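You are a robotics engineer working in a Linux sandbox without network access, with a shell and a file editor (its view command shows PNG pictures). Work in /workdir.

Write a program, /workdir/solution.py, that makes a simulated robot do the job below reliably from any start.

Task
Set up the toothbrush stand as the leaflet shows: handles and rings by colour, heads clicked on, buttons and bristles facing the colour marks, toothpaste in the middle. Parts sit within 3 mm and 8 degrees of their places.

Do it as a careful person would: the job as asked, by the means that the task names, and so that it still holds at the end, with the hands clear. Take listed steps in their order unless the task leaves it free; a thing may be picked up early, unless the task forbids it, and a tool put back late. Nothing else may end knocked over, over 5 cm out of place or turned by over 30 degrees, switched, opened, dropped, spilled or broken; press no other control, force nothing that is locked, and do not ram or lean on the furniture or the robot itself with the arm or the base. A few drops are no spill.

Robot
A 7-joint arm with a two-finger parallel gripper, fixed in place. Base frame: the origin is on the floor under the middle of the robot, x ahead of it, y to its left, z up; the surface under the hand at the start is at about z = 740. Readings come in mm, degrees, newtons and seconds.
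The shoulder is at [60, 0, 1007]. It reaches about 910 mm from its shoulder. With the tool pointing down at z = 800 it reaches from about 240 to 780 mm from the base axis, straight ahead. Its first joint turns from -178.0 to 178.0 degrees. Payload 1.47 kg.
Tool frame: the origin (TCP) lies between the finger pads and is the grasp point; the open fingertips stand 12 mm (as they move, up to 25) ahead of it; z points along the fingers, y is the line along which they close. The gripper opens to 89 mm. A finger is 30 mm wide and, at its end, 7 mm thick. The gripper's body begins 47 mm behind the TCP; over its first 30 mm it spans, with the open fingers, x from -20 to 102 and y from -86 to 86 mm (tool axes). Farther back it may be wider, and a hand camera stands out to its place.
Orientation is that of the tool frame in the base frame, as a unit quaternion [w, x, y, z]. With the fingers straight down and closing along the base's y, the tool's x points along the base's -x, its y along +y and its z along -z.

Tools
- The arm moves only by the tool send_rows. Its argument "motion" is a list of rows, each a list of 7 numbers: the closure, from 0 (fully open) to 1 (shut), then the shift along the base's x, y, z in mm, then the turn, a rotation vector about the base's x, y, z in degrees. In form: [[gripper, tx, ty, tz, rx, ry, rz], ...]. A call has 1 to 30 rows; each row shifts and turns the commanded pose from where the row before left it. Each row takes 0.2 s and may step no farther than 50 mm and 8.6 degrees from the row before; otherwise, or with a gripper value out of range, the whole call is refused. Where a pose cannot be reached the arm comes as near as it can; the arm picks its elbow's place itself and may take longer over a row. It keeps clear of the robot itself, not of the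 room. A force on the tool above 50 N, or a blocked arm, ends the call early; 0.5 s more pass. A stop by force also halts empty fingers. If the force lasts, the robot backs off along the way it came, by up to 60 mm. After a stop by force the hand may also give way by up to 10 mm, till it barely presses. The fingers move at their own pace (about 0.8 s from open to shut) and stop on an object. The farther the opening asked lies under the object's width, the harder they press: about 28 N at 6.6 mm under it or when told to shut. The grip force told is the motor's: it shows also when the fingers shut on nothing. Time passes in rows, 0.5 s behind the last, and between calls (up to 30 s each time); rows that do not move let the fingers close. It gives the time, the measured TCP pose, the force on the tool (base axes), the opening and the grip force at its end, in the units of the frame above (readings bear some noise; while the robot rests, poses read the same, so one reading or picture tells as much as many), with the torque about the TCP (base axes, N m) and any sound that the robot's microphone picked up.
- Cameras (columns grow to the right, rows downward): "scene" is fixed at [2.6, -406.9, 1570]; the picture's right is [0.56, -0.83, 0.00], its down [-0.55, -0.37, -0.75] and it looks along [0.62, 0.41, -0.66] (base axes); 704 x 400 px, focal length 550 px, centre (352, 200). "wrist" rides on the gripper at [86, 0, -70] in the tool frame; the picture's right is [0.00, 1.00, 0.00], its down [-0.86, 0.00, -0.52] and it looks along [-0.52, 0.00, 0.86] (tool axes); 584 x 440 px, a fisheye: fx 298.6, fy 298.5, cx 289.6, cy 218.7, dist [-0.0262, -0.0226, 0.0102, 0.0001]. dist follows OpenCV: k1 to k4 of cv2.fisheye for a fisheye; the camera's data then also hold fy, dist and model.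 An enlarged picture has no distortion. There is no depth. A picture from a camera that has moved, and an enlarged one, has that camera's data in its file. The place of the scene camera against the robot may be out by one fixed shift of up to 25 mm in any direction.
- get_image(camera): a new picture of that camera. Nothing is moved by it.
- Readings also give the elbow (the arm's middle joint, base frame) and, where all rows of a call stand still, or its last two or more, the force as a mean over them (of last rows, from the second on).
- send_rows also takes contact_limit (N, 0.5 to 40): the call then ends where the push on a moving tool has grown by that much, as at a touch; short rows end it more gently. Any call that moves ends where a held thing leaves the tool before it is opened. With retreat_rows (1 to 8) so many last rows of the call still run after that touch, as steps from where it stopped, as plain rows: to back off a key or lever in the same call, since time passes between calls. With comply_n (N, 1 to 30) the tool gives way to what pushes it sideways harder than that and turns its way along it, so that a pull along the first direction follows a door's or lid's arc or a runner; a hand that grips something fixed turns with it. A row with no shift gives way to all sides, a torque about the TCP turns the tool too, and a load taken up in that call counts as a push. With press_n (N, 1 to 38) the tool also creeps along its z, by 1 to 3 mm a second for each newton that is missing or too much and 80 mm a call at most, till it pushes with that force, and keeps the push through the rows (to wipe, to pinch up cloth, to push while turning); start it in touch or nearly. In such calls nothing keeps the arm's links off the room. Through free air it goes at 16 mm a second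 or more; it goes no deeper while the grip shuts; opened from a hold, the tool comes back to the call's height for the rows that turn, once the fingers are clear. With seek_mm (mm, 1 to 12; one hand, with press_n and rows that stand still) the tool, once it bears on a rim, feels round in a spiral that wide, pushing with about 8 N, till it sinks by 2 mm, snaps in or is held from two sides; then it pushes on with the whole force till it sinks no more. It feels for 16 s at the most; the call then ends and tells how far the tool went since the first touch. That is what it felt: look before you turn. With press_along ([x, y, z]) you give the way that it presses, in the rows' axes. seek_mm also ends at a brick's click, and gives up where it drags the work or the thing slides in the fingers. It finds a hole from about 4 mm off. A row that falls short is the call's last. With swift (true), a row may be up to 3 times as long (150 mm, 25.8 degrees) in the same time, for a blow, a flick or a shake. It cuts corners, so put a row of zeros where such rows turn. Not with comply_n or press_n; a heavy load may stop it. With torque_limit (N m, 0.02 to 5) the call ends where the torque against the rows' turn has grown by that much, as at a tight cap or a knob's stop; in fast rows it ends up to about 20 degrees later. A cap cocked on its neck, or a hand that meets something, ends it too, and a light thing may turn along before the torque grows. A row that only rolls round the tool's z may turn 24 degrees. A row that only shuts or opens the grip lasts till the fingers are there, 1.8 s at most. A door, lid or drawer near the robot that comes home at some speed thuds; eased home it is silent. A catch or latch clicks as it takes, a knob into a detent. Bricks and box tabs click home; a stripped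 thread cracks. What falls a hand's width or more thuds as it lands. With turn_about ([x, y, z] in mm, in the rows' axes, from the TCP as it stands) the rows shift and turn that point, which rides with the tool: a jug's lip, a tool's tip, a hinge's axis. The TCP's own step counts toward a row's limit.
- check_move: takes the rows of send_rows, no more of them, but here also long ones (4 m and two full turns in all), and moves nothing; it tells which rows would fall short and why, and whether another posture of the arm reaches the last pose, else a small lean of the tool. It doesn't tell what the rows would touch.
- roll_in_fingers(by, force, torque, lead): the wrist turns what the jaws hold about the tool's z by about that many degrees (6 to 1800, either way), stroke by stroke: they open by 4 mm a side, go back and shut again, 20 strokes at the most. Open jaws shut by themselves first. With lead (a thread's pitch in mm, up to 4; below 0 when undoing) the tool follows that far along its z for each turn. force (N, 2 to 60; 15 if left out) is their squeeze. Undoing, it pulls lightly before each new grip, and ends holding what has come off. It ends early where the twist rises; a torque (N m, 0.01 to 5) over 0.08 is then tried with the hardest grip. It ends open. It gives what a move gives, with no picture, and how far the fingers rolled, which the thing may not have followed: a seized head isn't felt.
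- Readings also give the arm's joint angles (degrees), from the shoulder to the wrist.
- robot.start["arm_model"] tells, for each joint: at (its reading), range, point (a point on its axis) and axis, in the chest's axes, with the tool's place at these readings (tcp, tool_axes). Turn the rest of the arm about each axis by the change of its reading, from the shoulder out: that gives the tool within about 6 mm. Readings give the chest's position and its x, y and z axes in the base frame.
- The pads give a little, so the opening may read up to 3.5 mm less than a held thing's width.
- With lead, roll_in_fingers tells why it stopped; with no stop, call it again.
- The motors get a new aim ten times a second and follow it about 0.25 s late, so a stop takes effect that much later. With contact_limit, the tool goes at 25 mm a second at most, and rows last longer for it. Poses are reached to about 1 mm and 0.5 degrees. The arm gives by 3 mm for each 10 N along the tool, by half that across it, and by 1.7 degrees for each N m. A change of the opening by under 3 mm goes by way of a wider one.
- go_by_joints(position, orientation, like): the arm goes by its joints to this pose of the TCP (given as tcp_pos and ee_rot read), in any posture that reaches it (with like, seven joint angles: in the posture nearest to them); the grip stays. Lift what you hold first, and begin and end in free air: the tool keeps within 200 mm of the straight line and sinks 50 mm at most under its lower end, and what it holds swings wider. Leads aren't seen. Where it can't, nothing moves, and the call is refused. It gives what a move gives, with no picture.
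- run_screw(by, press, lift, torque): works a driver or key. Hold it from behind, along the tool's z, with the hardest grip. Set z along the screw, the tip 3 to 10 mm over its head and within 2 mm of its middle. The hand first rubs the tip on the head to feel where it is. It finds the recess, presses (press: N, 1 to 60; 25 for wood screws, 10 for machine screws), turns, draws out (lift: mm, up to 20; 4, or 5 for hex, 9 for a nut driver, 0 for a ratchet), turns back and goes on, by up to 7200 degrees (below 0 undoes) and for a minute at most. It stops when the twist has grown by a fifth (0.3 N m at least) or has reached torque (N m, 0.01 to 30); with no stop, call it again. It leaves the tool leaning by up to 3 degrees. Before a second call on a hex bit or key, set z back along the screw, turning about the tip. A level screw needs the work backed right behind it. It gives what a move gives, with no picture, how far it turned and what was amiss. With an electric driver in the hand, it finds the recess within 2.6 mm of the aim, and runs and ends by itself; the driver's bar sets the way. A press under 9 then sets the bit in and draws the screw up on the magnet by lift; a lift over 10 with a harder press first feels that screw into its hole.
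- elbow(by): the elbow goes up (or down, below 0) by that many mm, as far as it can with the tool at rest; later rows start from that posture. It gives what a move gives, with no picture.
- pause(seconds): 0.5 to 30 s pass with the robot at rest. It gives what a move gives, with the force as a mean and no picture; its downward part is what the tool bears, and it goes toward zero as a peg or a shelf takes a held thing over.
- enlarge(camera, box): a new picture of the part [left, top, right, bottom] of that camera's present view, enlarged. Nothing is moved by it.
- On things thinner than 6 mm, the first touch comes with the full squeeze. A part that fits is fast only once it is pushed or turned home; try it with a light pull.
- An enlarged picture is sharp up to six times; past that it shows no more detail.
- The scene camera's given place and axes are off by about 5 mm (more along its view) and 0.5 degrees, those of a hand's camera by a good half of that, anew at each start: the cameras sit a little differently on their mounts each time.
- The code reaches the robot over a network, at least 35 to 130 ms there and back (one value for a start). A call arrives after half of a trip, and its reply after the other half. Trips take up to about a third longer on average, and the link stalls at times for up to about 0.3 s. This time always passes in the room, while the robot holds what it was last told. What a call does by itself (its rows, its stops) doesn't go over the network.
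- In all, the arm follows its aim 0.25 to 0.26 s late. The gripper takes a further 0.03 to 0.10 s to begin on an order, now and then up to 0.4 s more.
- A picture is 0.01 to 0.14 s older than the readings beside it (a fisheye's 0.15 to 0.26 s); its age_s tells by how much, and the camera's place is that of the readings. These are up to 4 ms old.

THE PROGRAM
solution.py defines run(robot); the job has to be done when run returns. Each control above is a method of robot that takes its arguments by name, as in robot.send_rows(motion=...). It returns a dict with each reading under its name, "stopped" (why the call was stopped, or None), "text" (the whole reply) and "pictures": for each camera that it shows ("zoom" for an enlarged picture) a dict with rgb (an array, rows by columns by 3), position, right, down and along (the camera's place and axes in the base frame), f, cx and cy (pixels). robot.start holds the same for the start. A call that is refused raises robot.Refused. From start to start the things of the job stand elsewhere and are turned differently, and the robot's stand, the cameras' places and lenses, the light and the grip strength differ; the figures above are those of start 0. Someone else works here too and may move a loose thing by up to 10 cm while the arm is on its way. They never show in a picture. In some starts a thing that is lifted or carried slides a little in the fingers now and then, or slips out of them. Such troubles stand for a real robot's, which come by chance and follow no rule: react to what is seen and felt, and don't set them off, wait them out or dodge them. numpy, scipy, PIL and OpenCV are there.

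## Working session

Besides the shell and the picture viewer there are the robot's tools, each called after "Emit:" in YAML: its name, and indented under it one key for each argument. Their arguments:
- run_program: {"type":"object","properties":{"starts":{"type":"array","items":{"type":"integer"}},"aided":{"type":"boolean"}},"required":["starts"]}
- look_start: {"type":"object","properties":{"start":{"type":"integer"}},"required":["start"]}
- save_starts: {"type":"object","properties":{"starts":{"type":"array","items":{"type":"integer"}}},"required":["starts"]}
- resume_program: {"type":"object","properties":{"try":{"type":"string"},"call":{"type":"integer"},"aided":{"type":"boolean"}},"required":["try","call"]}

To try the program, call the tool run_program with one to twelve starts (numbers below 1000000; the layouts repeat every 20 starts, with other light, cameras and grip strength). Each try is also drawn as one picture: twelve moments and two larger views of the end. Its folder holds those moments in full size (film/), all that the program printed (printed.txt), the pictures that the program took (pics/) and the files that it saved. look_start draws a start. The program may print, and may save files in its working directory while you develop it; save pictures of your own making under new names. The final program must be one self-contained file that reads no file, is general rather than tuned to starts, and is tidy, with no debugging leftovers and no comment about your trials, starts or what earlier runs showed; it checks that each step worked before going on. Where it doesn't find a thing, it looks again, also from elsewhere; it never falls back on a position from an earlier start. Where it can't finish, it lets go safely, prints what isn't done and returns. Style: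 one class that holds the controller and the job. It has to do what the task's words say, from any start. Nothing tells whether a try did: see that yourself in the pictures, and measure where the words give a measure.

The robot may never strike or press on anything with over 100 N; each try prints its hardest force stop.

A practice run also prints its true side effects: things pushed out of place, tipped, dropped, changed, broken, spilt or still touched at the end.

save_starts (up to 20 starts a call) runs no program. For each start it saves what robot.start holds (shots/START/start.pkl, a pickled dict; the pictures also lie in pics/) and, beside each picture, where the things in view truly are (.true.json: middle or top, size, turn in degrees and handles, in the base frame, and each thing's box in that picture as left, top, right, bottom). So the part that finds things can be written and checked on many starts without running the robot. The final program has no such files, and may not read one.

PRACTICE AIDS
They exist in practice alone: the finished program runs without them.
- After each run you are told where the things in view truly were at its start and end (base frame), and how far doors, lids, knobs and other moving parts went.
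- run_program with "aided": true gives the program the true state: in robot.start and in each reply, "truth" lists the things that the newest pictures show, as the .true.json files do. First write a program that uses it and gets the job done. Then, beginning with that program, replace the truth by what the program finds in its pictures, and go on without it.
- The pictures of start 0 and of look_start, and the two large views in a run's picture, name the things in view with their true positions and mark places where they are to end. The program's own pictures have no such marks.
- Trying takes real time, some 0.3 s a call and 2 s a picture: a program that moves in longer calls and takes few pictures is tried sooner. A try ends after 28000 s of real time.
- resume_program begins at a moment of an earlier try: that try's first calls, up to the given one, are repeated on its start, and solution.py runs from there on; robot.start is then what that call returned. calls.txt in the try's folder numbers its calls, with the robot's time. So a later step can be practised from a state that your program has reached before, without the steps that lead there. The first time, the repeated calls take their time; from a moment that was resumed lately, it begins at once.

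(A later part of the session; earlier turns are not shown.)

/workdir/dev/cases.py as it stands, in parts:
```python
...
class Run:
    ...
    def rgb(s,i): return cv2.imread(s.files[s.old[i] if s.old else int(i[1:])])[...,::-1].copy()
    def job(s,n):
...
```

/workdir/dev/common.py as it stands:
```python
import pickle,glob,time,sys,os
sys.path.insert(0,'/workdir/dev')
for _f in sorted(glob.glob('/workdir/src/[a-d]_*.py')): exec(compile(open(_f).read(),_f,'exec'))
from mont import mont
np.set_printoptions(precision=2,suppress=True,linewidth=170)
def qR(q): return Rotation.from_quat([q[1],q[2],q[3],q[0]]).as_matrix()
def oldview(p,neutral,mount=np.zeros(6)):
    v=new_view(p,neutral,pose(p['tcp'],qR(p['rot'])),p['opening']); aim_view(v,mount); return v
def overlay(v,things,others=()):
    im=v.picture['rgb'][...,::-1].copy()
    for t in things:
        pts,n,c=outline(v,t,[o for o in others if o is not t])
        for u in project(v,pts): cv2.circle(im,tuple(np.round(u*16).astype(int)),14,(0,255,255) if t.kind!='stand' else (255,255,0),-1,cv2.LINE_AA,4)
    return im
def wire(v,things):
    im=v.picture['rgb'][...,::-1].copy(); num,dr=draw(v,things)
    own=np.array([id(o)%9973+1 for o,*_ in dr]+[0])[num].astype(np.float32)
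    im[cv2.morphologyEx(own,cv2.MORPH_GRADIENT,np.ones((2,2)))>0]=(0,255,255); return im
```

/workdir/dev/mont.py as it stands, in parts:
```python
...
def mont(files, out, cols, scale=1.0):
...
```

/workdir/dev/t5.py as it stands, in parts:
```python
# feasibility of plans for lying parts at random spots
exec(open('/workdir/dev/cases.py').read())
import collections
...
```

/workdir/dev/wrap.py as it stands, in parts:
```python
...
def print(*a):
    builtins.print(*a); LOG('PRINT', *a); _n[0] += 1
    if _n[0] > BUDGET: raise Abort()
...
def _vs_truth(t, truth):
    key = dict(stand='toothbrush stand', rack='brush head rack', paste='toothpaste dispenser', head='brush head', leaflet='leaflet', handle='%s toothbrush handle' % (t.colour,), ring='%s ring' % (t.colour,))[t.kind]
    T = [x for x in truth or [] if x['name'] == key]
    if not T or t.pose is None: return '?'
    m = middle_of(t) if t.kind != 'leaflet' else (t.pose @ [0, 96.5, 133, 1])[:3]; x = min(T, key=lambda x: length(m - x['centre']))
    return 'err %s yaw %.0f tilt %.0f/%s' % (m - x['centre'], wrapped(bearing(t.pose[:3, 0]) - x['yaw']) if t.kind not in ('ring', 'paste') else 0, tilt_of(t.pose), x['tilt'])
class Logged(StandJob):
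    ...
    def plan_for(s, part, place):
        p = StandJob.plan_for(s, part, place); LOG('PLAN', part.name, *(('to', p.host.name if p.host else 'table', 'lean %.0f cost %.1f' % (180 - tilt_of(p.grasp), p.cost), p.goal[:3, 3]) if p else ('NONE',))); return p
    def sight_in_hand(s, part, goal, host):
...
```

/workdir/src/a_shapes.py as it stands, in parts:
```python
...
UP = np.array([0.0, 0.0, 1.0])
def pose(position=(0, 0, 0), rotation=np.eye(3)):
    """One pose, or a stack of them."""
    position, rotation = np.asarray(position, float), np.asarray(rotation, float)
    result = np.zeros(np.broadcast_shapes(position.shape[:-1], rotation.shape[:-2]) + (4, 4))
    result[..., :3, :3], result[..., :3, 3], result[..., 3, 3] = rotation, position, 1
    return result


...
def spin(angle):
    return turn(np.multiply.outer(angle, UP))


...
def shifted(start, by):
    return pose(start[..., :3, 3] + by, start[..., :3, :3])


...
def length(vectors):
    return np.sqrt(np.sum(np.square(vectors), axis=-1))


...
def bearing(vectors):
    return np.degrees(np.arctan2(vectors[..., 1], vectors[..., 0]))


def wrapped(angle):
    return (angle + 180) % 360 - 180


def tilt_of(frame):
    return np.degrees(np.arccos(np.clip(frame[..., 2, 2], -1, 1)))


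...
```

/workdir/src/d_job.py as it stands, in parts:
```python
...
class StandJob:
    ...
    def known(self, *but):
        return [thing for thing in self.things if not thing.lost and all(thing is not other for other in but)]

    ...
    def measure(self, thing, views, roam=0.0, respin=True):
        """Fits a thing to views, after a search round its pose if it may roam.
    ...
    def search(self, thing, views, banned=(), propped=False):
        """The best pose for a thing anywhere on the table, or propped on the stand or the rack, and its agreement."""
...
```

Emit:
run_program:
  starts: [4,6,7,8,9,10]
  aided: true

```text
start 4: the program ran to its end; ended at 1919 s after 987 calls; force stops 0; side effects: none; picture: runs/015_start4/film.png
truly, at the start (base frame, mm): toothbrush stand middle [651.0, -54.0, 766.0], turned -18.0 degrees; toothpaste dispenser middle [537.0, -211.0, 811.0], turned 137.0 degrees; red toothbrush handle middle [723.0, 113.0, 824.0], turned -56.0 degrees; red ring middle [484.0, -422.0, 744.0], turned -101.0 degrees; teal toothbrush handle middle [524.0, 94.0, 824.0], turned -129.0 degrees; teal ring middle [735.0, -318.0, 744.0], turned 69.0 degrees; purple toothbrush handle middle [846.0, 195.0, 824.0], turned -139.0 degrees; purple ring middle [432.0, -316.0, 744.0], turned -26.0 degrees; orange toothbrush handle middle [712.0, 177.0, 824.0], turned -58.0 degrees; orange ring middle [602.0, -237.0, 744.0], turned 91.0 degrees; brush head middle [618.0, -330.0, 786.0], turned -86.0 degrees; brush head middle [621.0, -376.0, 786.0], turned -86.0 degrees; brush head middle [623.0, -422.0, 786.0], turned -86.0 degrees; brush head middle [626.0, -468.0, 786.0], turned -86.0 degrees
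truly, at the end (base frame, mm): toothbrush stand middle [651.0, -54.0, 766.0], turned -18.0 degrees; toothpaste dispenser middle [651.0, -55.0, 833.0], turned -179.0 degrees; red toothbrush handle middle [529.0, -15.0, 846.0], turned -19.0 degrees; red ring middle [530.0, -15.0, 906.0], turned -82.0 degrees; teal toothbrush handle middle [589.0, -34.0, 846.0], turned -19.0 degrees; teal ring middle [589.0, -34.0, 906.0], turned 68.0 degrees; purple toothbrush handle middle [714.0, -75.0, 846.0], turned -18.0 degrees; purple ring middle [715.0, -75.0, 906.0], turned -24.0 degrees; orange toothbrush handle middle [743.0, -94.0, 774.0], turned -5.0 degrees; orange ring middle [748.0, -34.0, 773.0], turned -6.0 degrees; brush head middle [752.0, 7.0, 775.0], turned -5.0 degrees; brush head middle [714.0, -76.0, 947.0], turned -19.0 degrees; brush head middle [588.0, -35.0, 947.0], turned -19.0 degrees; brush head middle [529.0, -16.0, 947.0], turned -18.0 degrees; brush head rack middle [624.0, -399.0, 751.0], turned -86.0 degrees; leaflet middle [880.0, -448.0, 873.0], turned -92.0 degrees
Setback: the head slipped out of the fingers.
Setback: the arm fell short of its aim.
Setback: the head is nowhere to be seen.
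Setback: the head is nowhere to be seen.
Setback: the head is nowhere to be seen.
Setback: the orange handle is no longer where it was.
ABORTED

start 6: the program ran to its end; ended at 919 s after 529 calls; force stops 0; side effects: none; picture: runs/015_start6/film.png
truly, at the start (base frame, mm): toothbrush stand middle [717.0, 96.0, 766.0], turned -121.0 degrees; toothpaste dispenser middle [574.0, -164.0, 811.0], turned 1.0 degrees; red toothbrush handle middle [604.0, 422.0, 824.0], turned -109.0 degrees; red ring middle [592.0, -276.0, 744.0], turned 6.0 degrees; teal toothbrush handle middle [531.0, 368.0, 824.0], turned -70.0 degrees; teal ring middle [512.0, -59.0, 744.0], turned 31.0 degrees; purple toothbrush handle middle [615.0, 352.0, 824.0], turned -84.0 degrees; purple ring middle [473.0, -111.0, 744.0], turned 144.0 degrees; orange toothbrush handle middle [718.0, 378.0, 824.0], turned -42.0 degrees; orange ring middle [566.0, -105.0, 744.0], turned 106.0 degrees; brush head middle [685.0, -107.0, 786.0], turned -94.0 degrees; brush head middle [682.0, -153.0, 786.0], turned -94.0 degrees; brush head middle [679.0, -199.0, 786.0], turned -94.0 degrees; brush head middle [676.0, -244.0, 786.0], turned -94.0 degrees; brush head rack middle [682.0, -176.0, 751.0], turned -94.0 degrees
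truly, at the end (base frame, mm): toothbrush stand middle [717.0, 96.0, 766.0], turned -121.0 degrees; toothpaste dispenser middle [717.0, 97.0, 833.0], turned 33.0 degrees; red toothbrush handle middle [782.0, 205.0, 846.0], turned -119.0 degrees; red ring middle [782.0, 206.0, 906.0], turned 9.0 degrees; teal toothbrush handle middle [751.0, 153.0, 846.0], turned -121.0 degrees; teal ring middle [751.0, 153.0, 906.0], turned 29.0 degrees; purple toothbrush handle middle [682.0, 40.0, 846.0], turned -121.0 degrees; purple ring middle [682.0, 40.0, 906.0], turned 123.0 degrees; orange toothbrush handle middle [651.0, -13.0, 846.0], turned -122.0 degrees; orange ring middle [651.0, -13.0, 906.0], turned 105.0 degrees; brush head middle [649.0, -12.0, 947.0], turned -120.0 degrees; brush head middle [681.0, 40.0, 947.0], turned -121.0 degrees; brush head middle [750.0, 154.0, 947.0], turned -121.0 degrees; brush head middle [780.0, 206.0, 947.0], turned -121.0 degrees
Setback: the purple ring is no longer where it was.
The stand is set up.

start 7: the program ran to its end; ended at 1040 s after 568 calls; force stops 0; side effects: none; picture: runs/015_start7/film.png
truly, at the start (base frame, mm): toothbrush stand middle [679.0, 72.0, 766.0], turned 177.0 degrees; toothpaste dispenser middle [804.0, -105.0, 811.0], turned 71.0 degrees; red toothbrush handle middle [546.0, 350.0, 824.0], turned -56.0 degrees; red ring middle [543.0, -299.0, 744.0], turned 15.0 degrees; teal toothbrush handle middle [566.0, 275.0, 824.0], turned -82.0 degrees; teal ring middle [566.0, -155.0, 744.0], turned -157.0 degrees; purple toothbrush handle middle [605.0, 335.0, 824.0], turned -107.0 degrees; purple ring middle [595.0, -215.0, 744.0], turned 111.0 degrees; orange toothbrush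 handle middle [767.0, 224.0, 824.0], turned -56.0 degrees; orange ring middle [523.0, -59.0, 744.0], turned -173.0 degrees; brush head middle [659.0, -92.0, 786.0], turned -72.0 degrees; brush head middle [673.0, -136.0, 786.0], turned -72.0 degrees; brush head middle [687.0, -180.0, 786.0], turned -72.0 degrees; brush head middle [701.0, -223.0, 786.0], turned -72.0 degrees
truly, at the end (base frame, mm): toothbrush stand middle [679.0, 72.0, 766.0], turned 177.0 degrees; toothpaste dispenser middle [680.0, 72.0, 833.0], turned 127.0 degrees; red toothbrush handle middle [807.0, 66.0, 846.0], turned 180.0 degrees; red ring middle [807.0, 66.0, 906.0], turned 21.0 degrees; teal toothbrush handle middle [744.0, 69.0, 846.0], turned 178.0 degrees; teal ring middle [744.0, 69.0, 906.0], turned -155.0 degrees; purple toothbrush handle middle [613.0, 75.0, 846.0], turned 178.0 degrees; purple ring middle [613.0, 76.0, 906.0], turned 110.0 degrees; orange toothbrush handle middle [552.0, 78.0, 846.0], turned 176.0 degrees; orange ring middle [552.0, 78.0, 906.0], turned -171.0 degrees; brush head middle [552.0, 80.0, 947.0], turned -179.0 degrees; brush head middle [613.0, 77.0, 947.0], turned 176.0 degrees; brush head middle [744.0, 70.0, 947.0], turned 176.0 degrees; brush head middle [807.0, 67.0, 947.0], turned 176.0 degrees
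Setback: the orange ring is no longer where it was.
The stand is set up.

start 8: the program ran to its end; ended at 887 s after 515 calls; force stops 0; side effects: none; picture: runs/015_start8/film.png
truly, at the start (base frame, mm): toothbrush stand middle [693.0, 56.0, 766.0], turned -40.0 degrees; toothpaste dispenser middle [724.0, -131.0, 811.0], turned 35.0 degrees; red toothbrush handle middle [640.0, 287.0, 824.0], turned -101.0 degrees; red ring middle [391.0, -227.0, 744.0], turned -46.0 degrees; teal toothbrush handle middle [483.0, 185.0, 824.0], turned -127.0 degrees; teal ring middle [670.0, -141.0, 744.0], turned -102.0 degrees; purple toothbrush handle middle [606.0, 238.0, 824.0], turned -111.0 degrees; purple ring middle [505.0, -238.0, 744.0], turned 15.0 degrees; orange toothbrush handle middle [775.0, 263.0, 824.0], turned -105.0 degrees; orange ring middle [603.0, -139.0, 744.0], turned 97.0 degrees; brush head middle [651.0, -249.0, 786.0], turned -97.0 degrees; brush head middle [645.0, -295.0, 786.0], turned -97.0 degrees; brush head middle [639.0, -340.0, 786.0], turned -97.0 degrees; brush head middle [633.0, -386.0, 786.0], turned -97.0 degrees; brush head rack middle [644.0, -318.0, 751.0], turned -97.0 degrees
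truly, at the end (base frame, mm): toothbrush stand middle [693.0, 56.0, 766.0], turned -40.0 degrees; toothpaste dispenser middle [693.0, 56.0, 833.0], turned 54.0 degrees; red toothbrush handle middle [596.0, 140.0, 846.0], turned -41.0 degrees; red ring middle [596.0, 141.0, 906.0], turned -46.0 degrees; teal toothbrush handle middle [643.0, 100.0, 846.0], turned -42.0 degrees; teal ring middle [643.0, 100.0, 906.0], turned -104.0 degrees; purple toothbrush handle middle [744.0, 14.0, 846.0], turned -38.0 degrees; purple ring middle [744.0, 13.0, 906.0], turned 16.0 degrees; orange toothbrush handle middle [791.0, -26.0, 846.0], turned -40.0 degrees; orange ring middle [791.0, -26.0, 906.0], turned 63.0 degrees; brush head middle [790.0, -27.0, 947.0], turned -41.0 degrees; brush head middle [743.0, 12.0, 947.0], turned -40.0 degrees; brush head middle [642.0, 99.0, 947.0], turned -40.0 degrees; brush head middle [594.0, 139.0, 947.0], turned -40.0 degrees; brush head rack middle [644.0, -318.0, 751.0], turned -97.0 degrees
Setback: the paste slipped out of the fingers.
The stand is set up.

start 9: the program ran to its end; ended at 1001 s after 569 calls; force stops 0; side effects: none; picture: runs/015_start9/film.png
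truly, at the start (base frame, mm): toothbrush stand middle [698.0, -33.0, 766.0], turned 110.0 degrees; toothpaste dispenser middle [746.0, -475.0, 811.0], turned 143.0 degrees; red toothbrush handle middle [728.0, 176.0, 824.0], turned -79.0 degrees; red ring middle [501.0, -393.0, 744.0], turned -97.0 degrees; teal toothbrush handle middle [469.0, 142.0, 824.0], turned -105.0 degrees; teal ring middle [555.0, -202.0, 744.0], turned -44.0 degrees; purple toothbrush handle middle [600.0, 278.0, 824.0], turned -123.0 degrees; purple ring middle [512.0, -246.0, 744.0], turned 102.0 degrees; orange toothbrush handle middle [657.0, 172.0, 824.0], turned -43.0 degrees; orange ring middle [538.0, -98.0, 744.0], turned -159.0 degrees; brush head middle [674.0, -290.0, 786.0], turned -91.0 degrees; brush head middle [674.0, -336.0, 786.0], turned -91.0 degrees; brush head middle [673.0, -382.0, 786.0], turned -91.0 degrees; brush head middle [672.0, -428.0, 786.0], turned -91.0 degrees
truly, at the end (base frame, mm): toothbrush stand middle [699.0, -33.0, 766.0], turned 110.0 degrees; toothpaste dispenser middle [698.0, -33.0, 833.0], turned 165.0 degrees; red toothbrush handle middle [744.0, -153.0, 846.0], turned 113.0 degrees; red ring middle [743.0, -153.0, 906.0], turned -96.0 degrees; teal toothbrush handle middle [722.0, -95.0, 846.0], turned 112.0 degrees; teal ring middle [723.0, -94.0, 906.0], turned -43.0 degrees; purple toothbrush handle middle [676.0, 29.0, 846.0], turned 111.0 degrees; purple ring middle [677.0, 28.0, 906.0], turned 105.0 degrees; orange toothbrush handle middle [654.0, 86.0, 846.0], turned 110.0 degrees; orange ring middle [654.0, 87.0, 906.0], turned -160.0 degrees; brush head middle [745.0, -152.0, 947.0], turned 113.0 degrees; brush head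 middle [724.0, -94.0, 947.0], turned 112.0 degrees; brush head middle [678.0, 29.0, 947.0], turned 111.0 degrees; brush head middle [655.0, 87.0, 947.0], turned 111.0 degrees
The stand is set up.

start 10: the program ran to its end; ended at 975 s after 557 calls; force stops 0; side effects: none; picture: runs/015_start10/film.png
truly, at the start (base frame, mm): toothbrush stand middle [749.0, 78.0, 766.0], turned -159.0 degrees; toothpaste dispenser middle [684.0, -398.0, 811.0], turned -141.0 degrees; red toothbrush handle middle [615.0, 360.0, 824.0], turned -54.0 degrees; red ring middle [654.0, -92.0, 744.0], turned 148.0 degrees; teal toothbrush handle middle [491.0, 235.0, 824.0], turned -142.0 degrees; teal ring middle [538.0, -79.0, 744.0], turned -97.0 degrees; purple toothbrush handle middle [811.0, 294.0, 824.0], turned -113.0 degrees; purple ring middle [559.0, -161.0, 744.0], turned -90.0 degrees; orange toothbrush handle middle [748.0, 272.0, 824.0], turned -65.0 degrees; orange ring middle [523.0, 48.0, 744.0], turned -81.0 degrees; brush head middle [717.0, -125.0, 786.0], turned -93.0 degrees; brush head middle [715.0, -171.0, 786.0], turned -93.0 degrees; brush head middle [713.0, -217.0, 786.0], turned -93.0 degrees; brush head middle [711.0, -263.0, 786.0], turned -93.0 degrees
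truly, at the end (base frame, mm): toothbrush stand middle [749.0, 78.0, 766.0], turned -159.0 degrees; toothpaste dispenser middle [749.0, 77.0, 833.0], turned -136.0 degrees; red toothbrush handle middle [869.0, 123.0, 846.0], turned -162.0 degrees; red ring middle [869.0, 123.0, 906.0], turned 117.0 degrees; teal toothbrush handle middle [811.0, 101.0, 846.0], turned -158.0 degrees; teal ring middle [811.0, 101.0, 906.0], turned -116.0 degrees; purple toothbrush handle middle [688.0, 55.0, 846.0], turned -159.0 degrees; purple ring middle [688.0, 54.0, 906.0], turned -93.0 degrees; orange toothbrush handle middle [630.0, 32.0, 846.0], turned -160.0 degrees; orange ring middle [630.0, 32.0, 906.0], turned -57.0 degrees; brush head middle [629.0, 34.0, 947.0], turned -155.0 degrees; brush head middle [687.0, 56.0, 947.0], turned -158.0 degrees; brush head middle [810.0, 102.0, 947.0], turned -159.0 degrees; brush head middle [869.0, 125.0, 948.0], turned -161.0 degrees
Setback: the purple handle can't be gripped where it is.
The stand is set up.
```

```bash
cd /workdir; grep -h END runs/015*/log.txt; grep -h TWIST runs/015_start[678]/log.txt; grep -n "slipped" runs/015_start4/log.txt; grep -B22 -A3 -m1 "slipped" runs/015_start4/log.txt | cut -c1-230 | sed 's/q \[[^]]*\]//'
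```

```text
END real 1471 cpu 185 calls 557 pics 129 clock 975
END real 2610 cpu 486 calls 987 pics 320 clock 1919
END real 1410 cpu 185 calls 529 pics 126 clock 919
END real 1556 cpu 199 calls 568 pics 134 clock 1040
END real 1383 cpu 181 calls 515 pics 127 clock 887
END real 1479 cpu 198 calls 569 pics 130 clock 1001
TWIST 0.0 [-0.03, -0.05, 0.0] [('red toothbrush handle', -119.0), ('red ring', 9.0), ('brush head', -121.0)]
TWIST 20.0 [0.0, 0.0, 0.04] [('red toothbrush handle', -102.0), ('red ring', 26.0), ('brush head', -101.0)]
TWIST 0.0 [0.04, -0.03, -0.01] [('red toothbrush handle', -119.0), ('red ring', 9.0), ('brush head', -121.0)]
TWIST 0.0 [-0.04, -0.05, 0.02] [('red toothbrush handle', 174.0), ('red ring', 13.0), ('brush head', 171.0)]
TWIST 20.0 [-0.02, -0.02, 0.04] [('red toothbrush handle', -168.0), ('red ring', 31.0), ('brush head', -169.0)]
TWIST 0.0 [-0.02, -0.03, 0.0] [('red toothbrush handle', 174.0), ('red ring', 13.0), ('brush head', 171.0)]
TWIST 0.0 [0.03, 0.06, 0.01] [('orange toothbrush handle', -39.0), ('orange ring', 63.0), ('brush head', -41.0)]
TWIST 20.0 [0.01, 0.05, 0.0] [('orange toothbrush handle', -22.0), ('orange ring', 81.0), ('brush head', -21.0)]
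TWIST 0.0 [-0.01, 0.04, 0.05] [('orange toothbrush handle', -40.0), ('orange ring', 63.0), ('brush head', -41.0)]
451:PRINT Setback: the head slipped out of the fingers.
M185 head on handle P115 f1199 ok q 0.82 0.65 moved [-0.2 -0.1  0.7] [ 0.5 -0.5  0.1]  err [1.  1.  0.1] yaw -1 tilt 91/90
   .405 send_rows13 t737 r1131  [649.1, -17.0, 940.7] F [-0.2, -0.8, -0.2] op 24.4  
   .406 send_rows11 t740 r1133  [670.0, 69.2, 940.2] F [0.3, 0.1, 0.7] op 24.4  
   .407 elbow0 t741 r1134  [669.8, 68.0, 940.8] F [0.0, 0.0, -0.3] op 24.4  
   .408 send_rows12 t744 r1135  [697.9, 179.1, 988.0] F [0.2, -0.1, -0.5] op 24.4  
   .409 elbow0 t745 r1136  [697.8, 179.1, 988.1] F [-1.6, -0.3, -0.1] op 24.4  
M187 orange handle  P116 f1385 ok q 0.83 0.77 moved [ 0.3  0.  -2.7] [ 1.1 -0.   0.1] faced err [1.  0.6 0.2] yaw 0 tilt 91/91
M188 head on handle P116 f1385 ok q 0.80 0.70 moved [-0.1 -0.4 -0.6] [-0.4 -0.7  0. ] faced err [0.8 0.8 0.1] yaw -0 tilt 90/90
FIT orange head [ 0.   0.4  0.6 95.8]
G 411 [] stand 0.20/0.6 orange handle 0.64/0.7 paste 0.55/0.9
PLAN head to table lean 60 cost 9.5 [511.1 164.2 738.1]
   .412 send_rows1 t750 r1147  [697.8, 179.2, 988.0] F [-0.1, -0.6, -0.2] op 28.4  
   .413 send_rows12 t753 r1150  [732.7, 127.6, 989.3] F [0.4, -0.1, 0.2] op 28.4  
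   .414 send_rows17 t757 r1153  [757.1, 72.7, 856.1] F [-0.4, -0.4, 0.8] op 28.4  
M190 head on handle P118 f1197 ok q 0.69 0.46 moved [ 0.3 -0.8 -0.2] [-0.4  0.2 -0.1] faced err [ 1.2 -0.  -0.3] yaw -0 tilt 91/90
   .416 send_rows1 t758 r1156  [758.8, 69.3, 853.2] F [0.4, -0.8, 0.1] op 28.4  
   .417 send_rows16 t762 r1159 5 [775.4, 18.0, 794.2] F [-0.7, 0.2, 0.1] op 28.4  
   .418 send_rows2 t763 r1160  [774.4, 18.6, 793.2] F [0.6, 0.3, -0.3] op 28.4  
   .419 send_rows1 t764 r1162  [774.4, 18.6, 793.3] F [-0.3, 1.2, 0.1] op 12.3  
   .420 send_rows30 t771 r1180  [762.2, 14.6, 792.5] F [1.5, -0.4, 2.1] op 10.4  
   .421 send_rows30 t773 r1185  [755.3, 14.3, 791.0] F [1.0, 0.7, 0.6] op 0.0  stopped in row 8: the held thing left the tool; the commanded pose is now the measured one
   .422 pause0 t775 r1191  [755.4, 14.1, 791.2] F [0.4, 0.6, 0.8] op 0.0  
PRINT Setback: the head slipped out of the fingers.
   .423 send_rows1 t776 r1193  [755.5, 14.2, 790.5] F [-0.3, 0.7, 0.8] op 10.0  
   .424 send_rows6 t777 r1195  [754.3, 17.5, 797.6] F [0.0, -0.7, 0.8] op 10.0  
   .425 send_rows7 t780 r1200  [758.4, 6.9, 784.2] F [1.4, 9.0, 25.8] op 15.9  
```

```bash
cd /workdir; n=$(grep -n -m1 "PLAN head to orange" runs/015_start4/log.txt | cut -d: -f1); sed -n "$n,430p" runs/015_start4/log.txt | cut -c1-215 | sed 's/q \[[^]]*\]//' | awk '/^   \./{ if ($0 ~ /stopped|heard/ || ($0 ~ /op 1[0-9]\./ && NR>18)) print; next} {print}' | cut -c1-190 | tail -62
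```

```text
PLAN head to orange handle lean 20 cost 1.2 [773.8 -94.3 909.5]
PLAN head to table lean 40 cost 9.8 [ 427.7 -308.5  738.1]
PLAN head to orange handle lean 50 cost 5.4 [773.8 -94.3 909.5]
PLAN head to orange handle lean 50 cost 4.6 [773.8 -94.3 909.5]
M140 head on rack P81 f1821 ok q 0.80 0.55 moved [0.8 0.3 0. ] [-0.   0.   0.2] faced err [ 1.5  0.4 -2.2] yaw -0 tilt 0/0
FIT orange head [280.7 160.9   0.2  67.9]
G 310 [] leaflet 0.39/0.5 stand 0.39/0.9 paste 0.71/0.9 rack 0.64/0.7
PLAN head to orange handle lean 20 cost 1.2 [773.8 -94.3 909.5]
M142 head on rack P83 f1648 ok q 0.86 0.15 moved [-1.2 -0.1 -0.1] [ 0.   0.  -0.2] faced err [ 0.3  0.3 -2.3] yaw -0 tilt 0/0
   .319 send_rows1 t572 r651  [620.2, -329.8, 779.7] F [-0.8, -0.1, 0.4] op 14.2  
   .320 send_rows6 t574 r653  [620.1, -329.8, 812.0] F [0.4, 0.1, -0.1] op 14.2  
   .321 send_rows18 t582 r664  [773.8, -94.7, 973.5] F [0.3, 0.1, -0.7] op 14.2  
H144 head ['0.51', '0.51', '0.32', '0.34'] was err [ 0.3 -0.4 -1.9] yaw 1 tilt 0/0 now err [ 0.3  0.2 -2.5] yaw 0 tilt 1/0 host q0.84 err [ 0.1 -0.2 -2.2] yaw 1 tilt 0/0
   .323 send_rows4 t584 r671 4 [773.9, -95.5, 963.0] F [0.1, 0.1, -0.1] op 14.2  
   .324 send_rows2 t585 r672  [774.0, -95.6, 962.9] F [0.5, -0.6, 0.2] op 14.2  
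   .325 send_rows2 t586 r673  [772.7, -94.9, 963.5] F [-0.8, 0.9, 0.5] op 14.2  
   .326 send_rows2 t587 r675  [772.6, -94.9, 963.5] F [-0.1, -0.2, 0.0] op 14.2  
   .327 send_rows2 t588 r676  [773.6, -94.9, 964.1] F [0.6, 0.6, -0.7] op 14.2  
   .328 send_rows2 t589 r678  [773.6, -95.0, 962.9] F [-0.8, 0.3, 0.4] op 14.2  
H150 head ['0.50', '0.48', '0.32', '0.32'] was err [ 0.2 -0.1 -3.1] yaw -0 tilt 0/1 now err [ 0.2 -0.1 -3.1] yaw 0 tilt 0/1 host q0.86 err [ 0.1 -0.1 -2.2] yaw 1 tilt 0/0
   .330 send_rows2 t592 r684 4 [773.6, -95.1, 963.0] F [1.1, -0.6, 0.5] op 14.2  
   .331 send_rows15 t594 r689 4 [774.1, -95.1, 951.4] F [0.0, 0.1, -1.8] op 14.2  stopped in row 10: the force on the tool changed by as much as was asked; the commanded pose now lies 
   .332 send_rows22 t599 r698 17 [774.4, -95.7, 939.5] F [-0.3, -0.6, 1.4] op 13.2  stopped in row 22: the force on the tool changed by as much as was asked; the commanded pose now lie
   .333 send_rows3 t600 r700  [773.7, -95.4, 939.3] F [-0.3, 0.0, 0.3] op 13.2  
TWIST 0.0 [-0.05, -0.04, -0.01] [('orange toothbrush handle', -21.0), ('orange ring', 8.0), ('brush head', -30.0)]
   .335 send_rows15 t604 r710  [773.7, -95.4, 939.3] F [-0.2, 0.6, 3.5] op 13.2  
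TWIST 20.0 [0.0, 0.01, -0.02] [('orange toothbrush handle', -3.0), ('orange ring', 27.0), ('brush head', -10.0)]
   .337 send_rows15 t607 r721  [773.6, -95.5, 939.3] F [-0.7, 0.4, 2.2] op 13.2  
TWIST 0.0 [0.01, -0.06, -0.06] [('orange toothbrush handle', -21.0), ('orange ring', 8.0), ('brush head', -30.0)]
M156 orange handle on stand P89 f1343 ok q 0.88 0.67 moved [2.  1.4 0. ] [ 0.  -0.2 -0.2] faced err [ 0.9  0.2 -2.2] yaw 1 tilt 0/0
M157 head on handle P89 f1343 ok q 0.80 0.57 moved [0.  0.  0.9] [  0.1   0.7 -10.9] faced err [ 1.6  1.2 -0.8] yaw 1 tilt 0/1
FIT orange head [ 0.   0.9  0.5 11.1]
G 345 [] leaflet 0.61/0.4 stand 0.28/0.8 paste 0.54/0.4 rack 0.51/0.3
PLAN head to orange handle lean 20 cost 0.4 [775.1 -93.2 909.5]
M159 head on handle P91 f1689 ok q 0.79 -0.02 moved [-0.5 -0.7 -2.8] [ 0.  -0.3 -0.2] faced err [ 0.8  0.4 -3.7] yaw 1 tilt 0/1
   .354 send_rows1 t636 r745  [774.4, -94.1, 939.3] F [-0.3, -0.7, 1.3] op 14.5  
   .355 send_rows12 t639 r779  [774.7, -92.5, 939.4] F [0.0, 0.2, 3.3] op 14.5  
   .356 send_rows14 t642 r816 17 [775.5, -92.2, 939.2] F [-1.1, -0.2, 1.9] op 14.5  stopped in row 14: the force on the tool changed by as much as was asked; the commanded pose now lies on t
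   .357 send_rows24 t647 r983 28 [778.3, -93.2, 939.3] F [-1.5, 0.8, 2.9] op 14.5  stopped in row 21: the force on the tool changed by as much as was asked; the commanded pose now lies on th
   .360 send_rows12 t654 r1002  [716.1, -182.4, 1018.2] F [0.0, -0.1, -0.7] op 24.4   heard: thud
M161 orange handle on stand P92 f1336 FAIL q 0.02 -0.75 moved [0. 0. 0.] [0. 0. 0.] faced err [ 26.9 -20.8  68.8] yaw 3 tilt 0/91
M162 head on handle P92 f1336 FAIL q 0.00 -0.82 moved [0. 0. 0.] [0. 0. 0.] faced err [  -9.3 -115.9  168.9] yaw 4 tilt 2/90
M164 orange handle on stand P93 f954 FAIL q 0.00 -0.77 moved [0. 0. 0.] [0. 0. 0.] faced err [ 26.9 -20.8  68.8] yaw 3 tilt 0/91
M166 stand  P94 f458 ok q 0.78 0.29 moved [ 0. -0.  0.] [-0. -0. -0.]  err [ 1.   0.2 -1.9] yaw -0 tilt 0/0
M168 orange handle on stand P95 f953 FAIL q 0.03 -0.71 moved [0. 0. 0.] [0. 0. 0.]  err [ 26.9 -20.9  68.8] yaw 3 tilt 0/91
S169 orange handle  0.44 [788.4  43.  751.2] err [ 16.7  35.8 -23.4] yaw -174 tilt 90/91
M171 orange handle  P98 f1027 ok q 0.42 0.39 moved [  1.2 -20.5   1.5] [-16.7 -51.2  -3.6] faced err [ 12.5  17.1 -22.5] yaw -177 tilt 91/91
M173 orange handle  P99 f896 FAIL q 0.21 0.35 moved [0. 0. 0.] [ 0.  0. -0.] faced err [ 12.5  17.1 -22.5] yaw -177 tilt 91/91
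S174 orange handle  0.36 [744.  -40.8 738.1] err [-3.7 32.9 46.8] yaw -179 tilt 0/91
S175 orange handle propped 0.77 [ 708.4 -143.3  794.3] err [0.5 1.  1.4] yaw -10 tilt 103/91
M177 orange handle  P112 f733 ok q 0.76 0.59 moved [  8.1  -7.1 -13.9] [ 8.6 -5.4  6.8] faced err [ 0.7 -0.2  2.1] yaw -0 tilt 93/91
M179 orange handle  P113 f918 ok q 0.81 0.72 moved [-0.1 -0.1  0.5] [-0.1  0.   0. ] faced err [ 0.6 -0.4  2.6] yaw -0 tilt 93/91
M181 orange handle  P114 f1369 ok q 0.94 0.64 moved [-0.5  0.8 -1.7] [ 1.2 -0.2 -0.2] faced err [0.3 0.4 2.6] yaw -0 tilt 92/91
M182 head on handle P114 f1369 ok q 0.85 0.59 moved [-2.3  3.6  2. ] [ -4.6 -10.   -1.2]  err [0.9 0.9 0.5] yaw -1 tilt 92/90
M184 orange handle  P115 f1199 ok q 0.86 0.76 moved [ 0.7  0.1 -1. ] [-0.1  0.2  0.1] faced err [0.9 0.5 1.4] yaw -0 tilt 92/91
M185 head on handle P115 f1199 ok q 0.82 0.65 moved [-0.2 -0.1  0.7] [ 0.5 -0.5  0.1]  err [1.  1.  0.1] yaw -1 tilt 91/90
```

```bash
cd /workdir; export OMP_NUM_THREADS=1; grep -E "^   \.(33[89]|34[01]|35[3-9]|36[01]) " runs/015_start4/log.txt | cut -c1-125 | sed 's/q \[[^]]*\]//'; python - <<'EOF'
exec(open('/workdir/dev/cases.py').read())
import re
for s in (4,6,7,8,9,10):
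    R=Run('015_start%d'%s); L=open(R.d+'/log.txt').read().split('\n')
    for i,l in enumerate(L):
        m=re.match(r'H(\d+) head',l)
        if not m: continue
        k=i+1
        while k<len(L) and L[k].startswith('   .'): k+=1
        seg=[x for x in L[i+1:k] if ' 17 [' in x]
        if not seg: continue
        c=R.C[int(m.group(1))]; P=c['things'][c['thing']]['pose']; H=np.linalg.inv(c['tool'])@P
        def yaw(c): 
            T=[x for x in c['views'][-1]['truth'] if x['name']=='brush head']; return min(T,key=lambda x:length(x['centre'][:2]-P[:2,3]))['yaw']
        nxt=[d for d in R.C[int(m.group(1)):] if d['what']=='measure' and d['thing']==c['thing'] and not d['held']][0]
        op=lambda x: re.search(r'op ([\d.]+)',x).group(1)
        print(s,'lean %.0f'%(180-tilt_of(H)),'bristles (tool) az %.0f'%bearing(-H[:3,1]),'op',op(L[i+1]),op(seg[0]),'turned',wrapped(yaw(nxt)-yaw(c)),'second' *any(' 28 [' in x for x in L[i+1:k]),seg[0][seg[0].index(' 17 ['):][:26], L[i+1][L[i+1].index('['):][:22])
EOF
```

```text
   .339 send_rows1 t608 r723  [773.5, -94.8, 939.3] F [-0.1, 0.9, -0.4] op 24.9  
   .340 send_rows11 t611 r725  [745.1, -91.4, 1019.2] F [0.0, 0.6, 0.4] op 24.9  
   .341 send_rows11 t614 r726  [710.5, -183.3, 1024.6] F [0.2, 0.8, 0.6] op 24.9  
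   .353 send_rows2 t635 r743  [774.6, -94.0, 938.6] F [0.9, 0.4, 0.5] op 28.8  
   .354 send_rows1 t636 r745  [774.4, -94.1, 939.3] F [-0.3, -0.7, 1.3] op 14.5  
   .355 send_rows12 t639 r779  [774.7, -92.5, 939.4] F [0.0, 0.2, 3.3] op 14.5  
   .356 send_rows14 t642 r816 17 [775.5, -92.2, 939.2] F [-1.1, -0.2, 1.9] op 14.5  stopped in row 14
   .357 send_rows24 t647 r983 28 [778.3, -93.2, 939.3] F [-1.5, 0.8, 2.9] op 14.5  stopped in row 21:
   .358 send_rows1 t648 r991  [779.2, -93.5, 937.9] F [-0.5, 0.6, -0.3] op 24.4  
   .359 send_rows11 t651 r996  [749.5, -84.0, 1016.6] F [1.2, 1.0, -1.3] op 24.4  
   .360 send_rows12 t654 r1002  [716.1, -182.4, 1018.2] F [0.0, -0.1, -0.7] op 24.4   heard: t
   .361 send_rows12 t657 r1004  [689.9, -249.6, 1054.9] F [-0.6, 0.0, 0.2] op 24.4  
4 lean 19 bristles (tool) az 100 op 14.2 13.2 turned -12.0   17 [774.4, -95.7, 939.5]  [773.6, -95.1, 963.0] 
4 lean 19 bristles (tool) az 110 op 13.0 13.0 turned -1.0   17 [718.2, -74.8, 940.0]  [715.4, -74.7, 963.4] 
4 lean 19 bristles (tool) az 110 op 13.6 13.6 turned -1.0   17 [592.6, -34.7, 940.2]  [589.1, -34.9, 962.8] 
4 lean 19 bristles (tool) az 156 op 13.8 13.4 turned -2.0   17 [532.4, -13.2, 940.0]  [531.8, -14.2, 964.0] 
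6 lean 19 bristles (tool) az -111 op 13.7 13.7 turned 1.0   17 [783.5, 206.3, 941.6]  [782.8, 207.4, 964.9] 
6 lean 19 bristles (tool) az -112 op 13.3 13.3 turned 0.0   17 [754.4, 155.7, 941.5]  [751.9, 153.7, 964.8] 
6 lean 17 bristles (tool) az -118 op 13.7 14.0 turned 0.0   17 [685.7, 39.2, 942.2] F [682.9, 41.0, 965.5] F
6 lean 19 bristles (tool) az -128 op 14.5 14.5 turned 1.0   17 [657.0, -13.3, 941.5]  [652.7, -13.1, 964.2] 
7 lean 20 bristles (tool) az -120 op 13.8 13.7 turned -4.0   17 [808.9, 65.7, 940.4] F [808.1, 65.2, 964.2] F
7 lean 19 bristles (tool) az -119 op 13.4 13.4 turned -4.0   17 [747.4, 69.3, 940.3] F [746.2, 69.3, 963.6] F
7 lean 19 bristles (tool) az -112 op 13.1 13.1 turned -1.0   17 [618.6, 76.7, 941.0] F [614.1, 75.1, 964.1] F
7 lean 19 bristles (tool) az -151 op 13.1 13.7 turned -2.0   17 [556.3, 77.6, 942.5] F [553.1, 76.6, 965.6] F
8 lean 20 bristles (tool) az 110 op 13.8 13.2 turned -1.0   17 [792.5, -26.9, 942.7]  [789.8, -26.9, 964.6] 
8 lean 19 bristles (tool) az 110 op 13.7 13.7 turned 0.0   17 [745.6, 13.0, 941.1] F [744.0, 12.8, 962.8] F
8 lean 19 bristles (tool) az 110 op 13.6 13.1 turned 0.0   17 [645.0, 98.7, 941.5] F [643.3, 98.9, 964.0] F
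8 lean 19 bristles (tool) az 114 op 13.5 13.5 turned -1.0   17 [598.7, 139.8, 941.9]  [596.0, 137.4, 963.2] 
9 lean 20 bristles (tool) az -62 op 13.7 13.7 turned 2.0   17 [744.9, -152.4, 941.7] [742.1, -152.3, 963.5]
9 lean 20 bristles (tool) az -61 op 14.0 13.3 turned 1.0   17 [723.2, -94.5, 941.3]  [719.8, -95.2, 963.5] 
9 lean 19 bristles (tool) az 80 op 14.0 14.0 turned 0.0   17 [678.0, 29.1, 940.7] F [675.0, 28.9, 964.1] F
9 lean 19 bristles (tool) az 87 op 14.5 14.5 turned 1.0   17 [654.5, 86.7, 941.0] F [652.5, 87.0, 963.7] F
10 lean 40 bristles (tool) az -123 op 14.4 14.4 turned -1.0   17 [865.2, 126.6, 941.4]  [864.2, 124.5, 963.8] 
10 lean 19 bristles (tool) az -110 op 13.7 13.7 turned 1.0   17 [812.9, 101.1, 942.2]  [811.1, 101.4, 964.7] 
10 lean 19 bristles (tool) az -109 op 13.4 13.4 turned 1.0   17 [693.2, 54.8, 942.7] F [689.8, 54.8, 964.9] F
10 lean 19 bristles (tool) az -145 op 14.2 13.7 turned 1.0   17 [632.8, 32.4, 941.8] F [631.6, 31.7, 965.2] F
```

```bash
cd /workdir; export OMP_NUM_THREADS=1; python - <<'EOF'
exec(open('/workdir/dev/cases.py').read())
R=Run('015_start4'); a=R.rgb('P85')[...,::-1]; b=R.rgb('P86')[...,::-1]
b=cv2.resize(b[150:440,145:435],(584,584),interpolation=cv2.INTER_CUBIC)
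mont([a,b],'/workdir/view/a.png',2,1)
EOF
grep CAL runs/015*/log.txt | sed 's/(.*)//' | cut -c1-170
```

```text
runs/015_start10/log.txt:CAL [-1.02, 2.59, -2.3, 0.17, -0.13, -0.09] table 740.14  [749.6  78.  740.1] -159.4 err [ 0.6 -0.   0.1] yaw -0 tilt 0/0
runs/015_start4/log.txt:CAL [2.48, 1.36, 5.6, -0.05, 0.03, -0.11] table 738.06  [652.  -53.8 738.1] -18.1 err [ 1.   0.2 -1.9] yaw -0 tilt 0/0
runs/015_start6/log.txt:CAL [0.8, -0.7, 3.28, -0.07, -0.12, -0.04] table 739.81  [717.5  95.7 739.8] -120.8 err [ 0.5 -0.3 -0.2] yaw 0 tilt 0/0
runs/015_start7/log.txt:CAL [-0.61, 3.03, -2.63, 0.08, 0.01, 0.03] table 739.79  [679.9  71.4 739.8] 177.0 err [ 0.9 -0.6 -0.2] yaw -0 tilt 0/0
runs/015_start8/log.txt:CAL [-0.16, 0.78, 1.06, 0.0, -0.06, -0.48] table 739.55  [693.   56.4 739.6] -40.4 err [ 0.   0.4 -0.4] yaw -0 tilt 0/0
runs/015_start9/log.txt:CAL [-2.35, 0.79, -2.18, 0.22, 0.09, -0.25] table 739.08  [697.2 -32.7 739.1] 110.4 err [-0.8  0.3 -0.9] yaw 0 tilt 0/0
```

View /workdir/view/a.png

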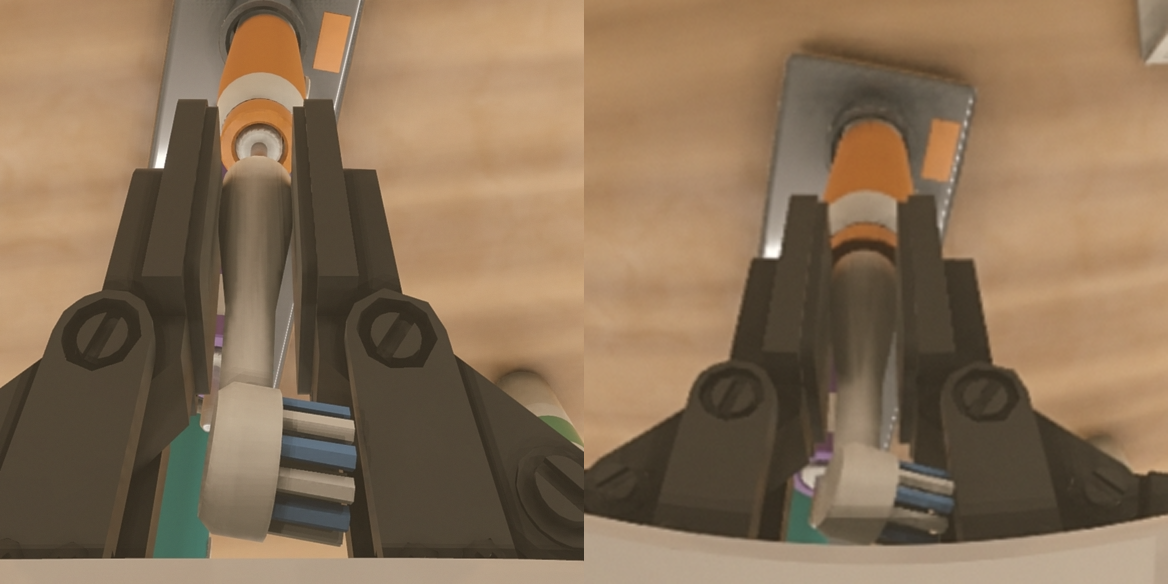

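```bash
cd /workdir; for s in 6 7 8 9 10; do echo "== $s: plans $(grep -c '^PLAN' runs/015_start$s/log.txt) table $(grep '^PLAN' runs/015_start$s/log.txt | grep -v 'head to' | grep -c 'to table') FAIL $(grep -c FAIL runs/015_start$s/log.txt) H $(grep -c '^H' runs/015_start$s/log.txt) $(awk '/^   \./{sub(/[0-9]+$/,"",$2); c[$2]++} END{for(k in c) printf "%s %d ",k,c[k]}' runs/015_start$s/log.txt) trims $(grep -c 'send_rows2 ' runs/015_start$s/log.txt)"; done; python3 - <<'EOF'
import re,glob,numpy as np,collections
D=collections.defaultdict(list)
for f in sorted(glob.glob('/workdir/runs/015_start*/log.txt')):
    for l in open(f):
        if l.startswith('H'):
            e=[np.array(x.split(),float) for x in re.findall(r'err \[([^\]]*)\]',l)]; y=re.findall(r'yaw (-?\d+) tilt (\d+)/(\d+)',l)
            if len(e)<2: continue
            kind=[k for k in('ring','handle','head','paste') if k in l.split('[')[0]][0]
            if np.abs(e[0]).max()>3.2 or abs(int(y[0][0]))>3 or int(y[0][2])>3: print(f[18:25],l[:170].strip())
            if len(e)>2: D[kind].append(np.r_[e[0]-e[2],e[1]-e[2]])
for k,v in D.items(): v=np.array(v); print(k,len(v),'rel err was/now mean',v.mean(0).round(2),'sd',v.std(0).round(2))
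EOF
grep -v '^   \.' runs/015_start8/log.txt | grep -A16 "paste slipped" | cut -c1-150;  grep -B3 "left the tool" runs/015_start8/log.txt | cut -c1-150| sed 's/q \[[^]]*\]//'
```

```text
== 6: plans 24 table 0 FAIL 2 H 27 send_rows 348 go_by_joints 1 elbow 54  trims 118
== 7: plans 27 table 0 FAIL 2 H 26 send_rows 373 go_by_joints 1 elbow 60  trims 93
== 8: plans 24 table 0 FAIL 0 H 27 send_rows 333 go_by_joints 1 pause 1 elbow 53  trims 90
== 9: plans 25 table 0 FAIL 1 H 29 send_rows 375 go_by_joints 1 elbow 63  trims 103
== 10: plans 24 table 0 FAIL 0 H 34 send_rows 370 go_by_joints 1 elbow 57  trims 128
start10 H242 paste ['0.41', '0.41', '0.41', '0.39', '0.34'] was err [ 1.1  0.3 -3.9] yaw 0 tilt 0/1 now err [ 0.7  0.4 -4.6] yaw 0 tilt 0/1
start4/ H234 head ['0.50', '0.50', '0.49', '0.28'] was err [-0.   0.2 -1.5] yaw -4 tilt 0/0 now err [ 0.3 -0.1 -3.1] yaw -2 tilt 1/0 host q0.82 err [ 1.1  0.2 -2.2] yaw -1 tilt 0
start4/ H240 head ['0.50', '0.51', '0.44', '0.00'] was err [ 0.6 -0.  -4. ] yaw -2 tilt 0/1 now err [ 0.4 -0.1 -3.8] yaw -1 tilt 0/1 host q0.85 err [ 0.9  0.2 -2.2] yaw -1 tilt 0
start7/ H213 head ['0.46', '0.52', '0.00', '0.00'] was err [ 1.1 -1.3  0.2] yaw -8 tilt 0/1 now err [ 0.3 -0.2 -0.9] yaw -6 tilt 1/1 host q0.86 err [ 0.9  0.4 -0.5] yaw 1 tilt 0/
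start7/ H219 head ['0.50', '0.47', '0.46', '0.00'] was err [ 0.5  0.8 -1.1] yaw -6 tilt 0/1 now err [ 0.5  1.1 -1.8] yaw -5 tilt 0/1 host q0.88 err [ 1.3  0.5 -0.5] yaw 1 tilt 0/
start8/ H195 head ['0.41', '0.43', '0.00', '0.00'] was err [-0.8 -0.4 -0.9] yaw -7 tilt 0/1 now err [-0.6  0.6 -1.1] yaw -4 tilt 0/1 host q0.81 err [-0.4 -0.5 -0.7] yaw -1 tilt 0
start8/ H201 head ['0.43', '0.43', '0.00', '0.00'] was err [-0.7  0.5 -0.8] yaw -5 tilt 0/0 now err [-0.8  0.6 -1. ] yaw -2 tilt 0/0 host q0.85 err [-0.  -0.6 -0.7] yaw -1 tilt 0
start9/ H226 paste ['0.47', '0.46', '0.46', '0.45', '0.45'] was err [-0.5  0.3 -8.7] yaw 0 tilt 0/1 now err [ -0.5   0.5 -10.3] yaw 0 tilt 0/1
start9/ H232 paste ['0.46', '0.46', '0.45', '0.45', '0.43'] was err [  0.1   0.9 -10.2] yaw 0 tilt 0/0 now err [  0.1   0.9 -10.3] yaw 0 tilt 0/0
ring 50 rel err was/now mean [-0.34 -0.31  0.17 -0.28 -0.29 -0.14] sd [0.79 0.97 0.61 0.73 1.   0.53]
head 50 rel err was/now mean [-0.39 -0.2  -0.57 -0.51 -0.2  -0.8 ] sd [0.75 1.05 0.73 0.69 0.95 0.57]
PRINT Setback: the paste slipped out of the fingers.
S219 paste  0.53 [ 709.9 -113.8  739.6] err [ 0.9 -0.8 -0.4] yaw 0 tilt 0/0
M221 paste  P108 f911 ok q 0.75 0.69 moved [-0.8  0.6 -0. ] [ 0. -0. -0.]  err [ 0.1 -0.2 -0.5] yaw 0 tilt 0/0
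FIT middle paste [170.4  22.    0.    0. ]
G 456 [] leaflet 0.39/0.6 stand 0.27/0.9 paste 0.73/0.9 rack 0.81/1.0
PLAN paste to stand lean 30 cost 1.0 [693.   56.4 761.6]
M223 paste  P110 f1439 ok q 0.34 0.61 moved [-0.3 -0.1  0. ] [-0.  0. -0.]  err [-0.2 -0.3 -0.4] yaw 0 tilt 0/0
H225 paste ['0.76'] was err [ 0.  -0.4 -0. ] yaw 0 tilt 0/0 now err [ 0.2 -0.1 -0.4] yaw 0 tilt 0/0
H227 paste ['0.76'] was err [ 0.1  0.3 -0.7] yaw 0 tilt 0/0 now err [ 0.5  0.4 -0.9] yaw 0 tilt 0/0
M229 paste on stand P113 f1192 ok q 0.81 0.65 moved [ 0.7  0.3 -0.1] [ 0.2 -0.3 -0. ]  err [ 0.3  0.5 -0.5] yaw 0 tilt 0/0
FIT middle paste [0.8 0.1 0.4 0. ]
M231 paste on stand P114 f1201 ok q 0.82 0.65 moved [ 0.  -0.1  0. ] [-0.  0.  0.]  err [ 0.3  0.4 -0.5] yaw 0 tilt 0/0
FIT middle paste [0.7 0.  0.4 0. ]
M233 orange handle on stand P115 f961 ok q 0.88 0.65 moved [ 0.2  0.2 -0. ] [ 0.1 -0.1 -0.7] faced err [-0.3 -0.4 -0.7] yaw 0 tilt 0/0
FIT orange handle [1.7 0.  0.3 0.5]
M235 orange handle on stand P116 f1823 ok q 0.88 0.59 moved [-0.2 -0.4  0. ] [-0.2  0.   0.3] faced err [-0.5 -0.5 -0.7] yaw 0 tilt 0/0
M236 orange ring on handle P116 f1823 ok q 0.65 0.63 moved [ 0.1 -0.1  0.2] [ 0. -0.  0.]  err [-0.1  0.1  0.1] yaw 0 tilt 0/0
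   .444 send_rows15 t771 r1227 5 [719.1, -133.8, 855.8] F [-0.2, 0.4, 0.0] op 49.5  
   .445 send_rows1 t772 r1228  [719.2, -133.6, 855.7] F [0.9, -0.2, 0.0] op 35.6  
   .446 send_rows3 t773 r1229  [720.5, -134.0, 870.6] F [-0.1, -0.6, -1.3] op 35.6  
   .447 send_rows12 t780 r1240  [648.0, 9.2, 933.5] F [-0.9, 2.6, -1.1] op 0.1  stopped in row 8: the held thing left t
```

```bash
cd /workdir; export OMP_NUM_THREADS=1 OPENBLAS_NUM_THREADS=1; python - <<'EOF'
exec(open('/workdir/dev/cases.py').read())
ims=[]
for d,n in (('015_start7',213),('015_start8',195),('015_start4',234),('015_start9',None)):
    R=Run(d)
    if n is None: n=[i for i,c in enumerate(R.C) if c['what']=='measure' and c['held'] and c['things'][c['thing']]['kind']=='paste'][0]
    j,t,V,c=R.job(n); e=t.pose
    for a in ((-8,0,8) if t.kind=='head' else (0,4,8,12)):
        t.pose=e@pose(rotation=spin(float(a))) if t.kind=='head' else shifted(e,-UP*a); s=j.measure(t,V); print(d,n,t.name,a,'%.2f %.2f'%t.quality,_vs_truth(t,V[-1].picture['truth']))
        if a==(8 if t.kind=='head' else 0): ims.append(overlay(V[-1],[t],j.known(t)))
mont([ims[0],ims[1],ims[3]],'/workdir/view/a.png',3,.8)
EOF
```

```text
015_start7 213 head -8 0.37 -0.02 err [ 0.93 -0.85  0.24] yaw -13 tilt 0/1
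015_start7 213 head 0 0.45 -0.03 err [ 0.62 -0.64 -0.05] yaw -6 tilt 0/1
015_start7 213 head 8 0.56 0.00 err [ 0.46 -0.44 -0.41] yaw -0 tilt 1/1
015_start8 195 head -8 0.35 0.07 err [-0.37  0.34 -0.71] yaw -7 tilt 0/1
015_start8 195 head 0 0.40 0.02 err [-0.61  0.62 -1.11] yaw -4 tilt 0/1
015_start8 195 head 8 0.42 -0.02 err [-0.75  0.73 -1.36] yaw -2 tilt 1/1
015_start4 234 head -8 0.46 0.14 err [ 0.09 -0.12 -3.27] yaw -8 tilt 1/0
015_start4 234 head 0 0.49 0.15 err [ 0.3  -0.06 -3.09] yaw -2 tilt 1/0
015_start4 234 head 8 0.48 0.15 err [ 0.52 -0.06 -2.91] yaw 4 tilt 1/0
015_start9 220 paste 0 0.45 0.55 err [-0.55  0.87 -9.05] yaw 0 tilt 0/1
015_start9 220 paste 4 0.46 0.54 err [-0.57  0.87 -9.84] yaw 0 tilt 0/1
015_start9 220 paste 8 0.46 0.54 err [ -0.63   0.86 -10.64] yaw 0 tilt 0/1
015_start9 220 paste 12 0.45 0.53 err [ -0.72   0.84 -11.45] yaw 0 tilt 0/1
```

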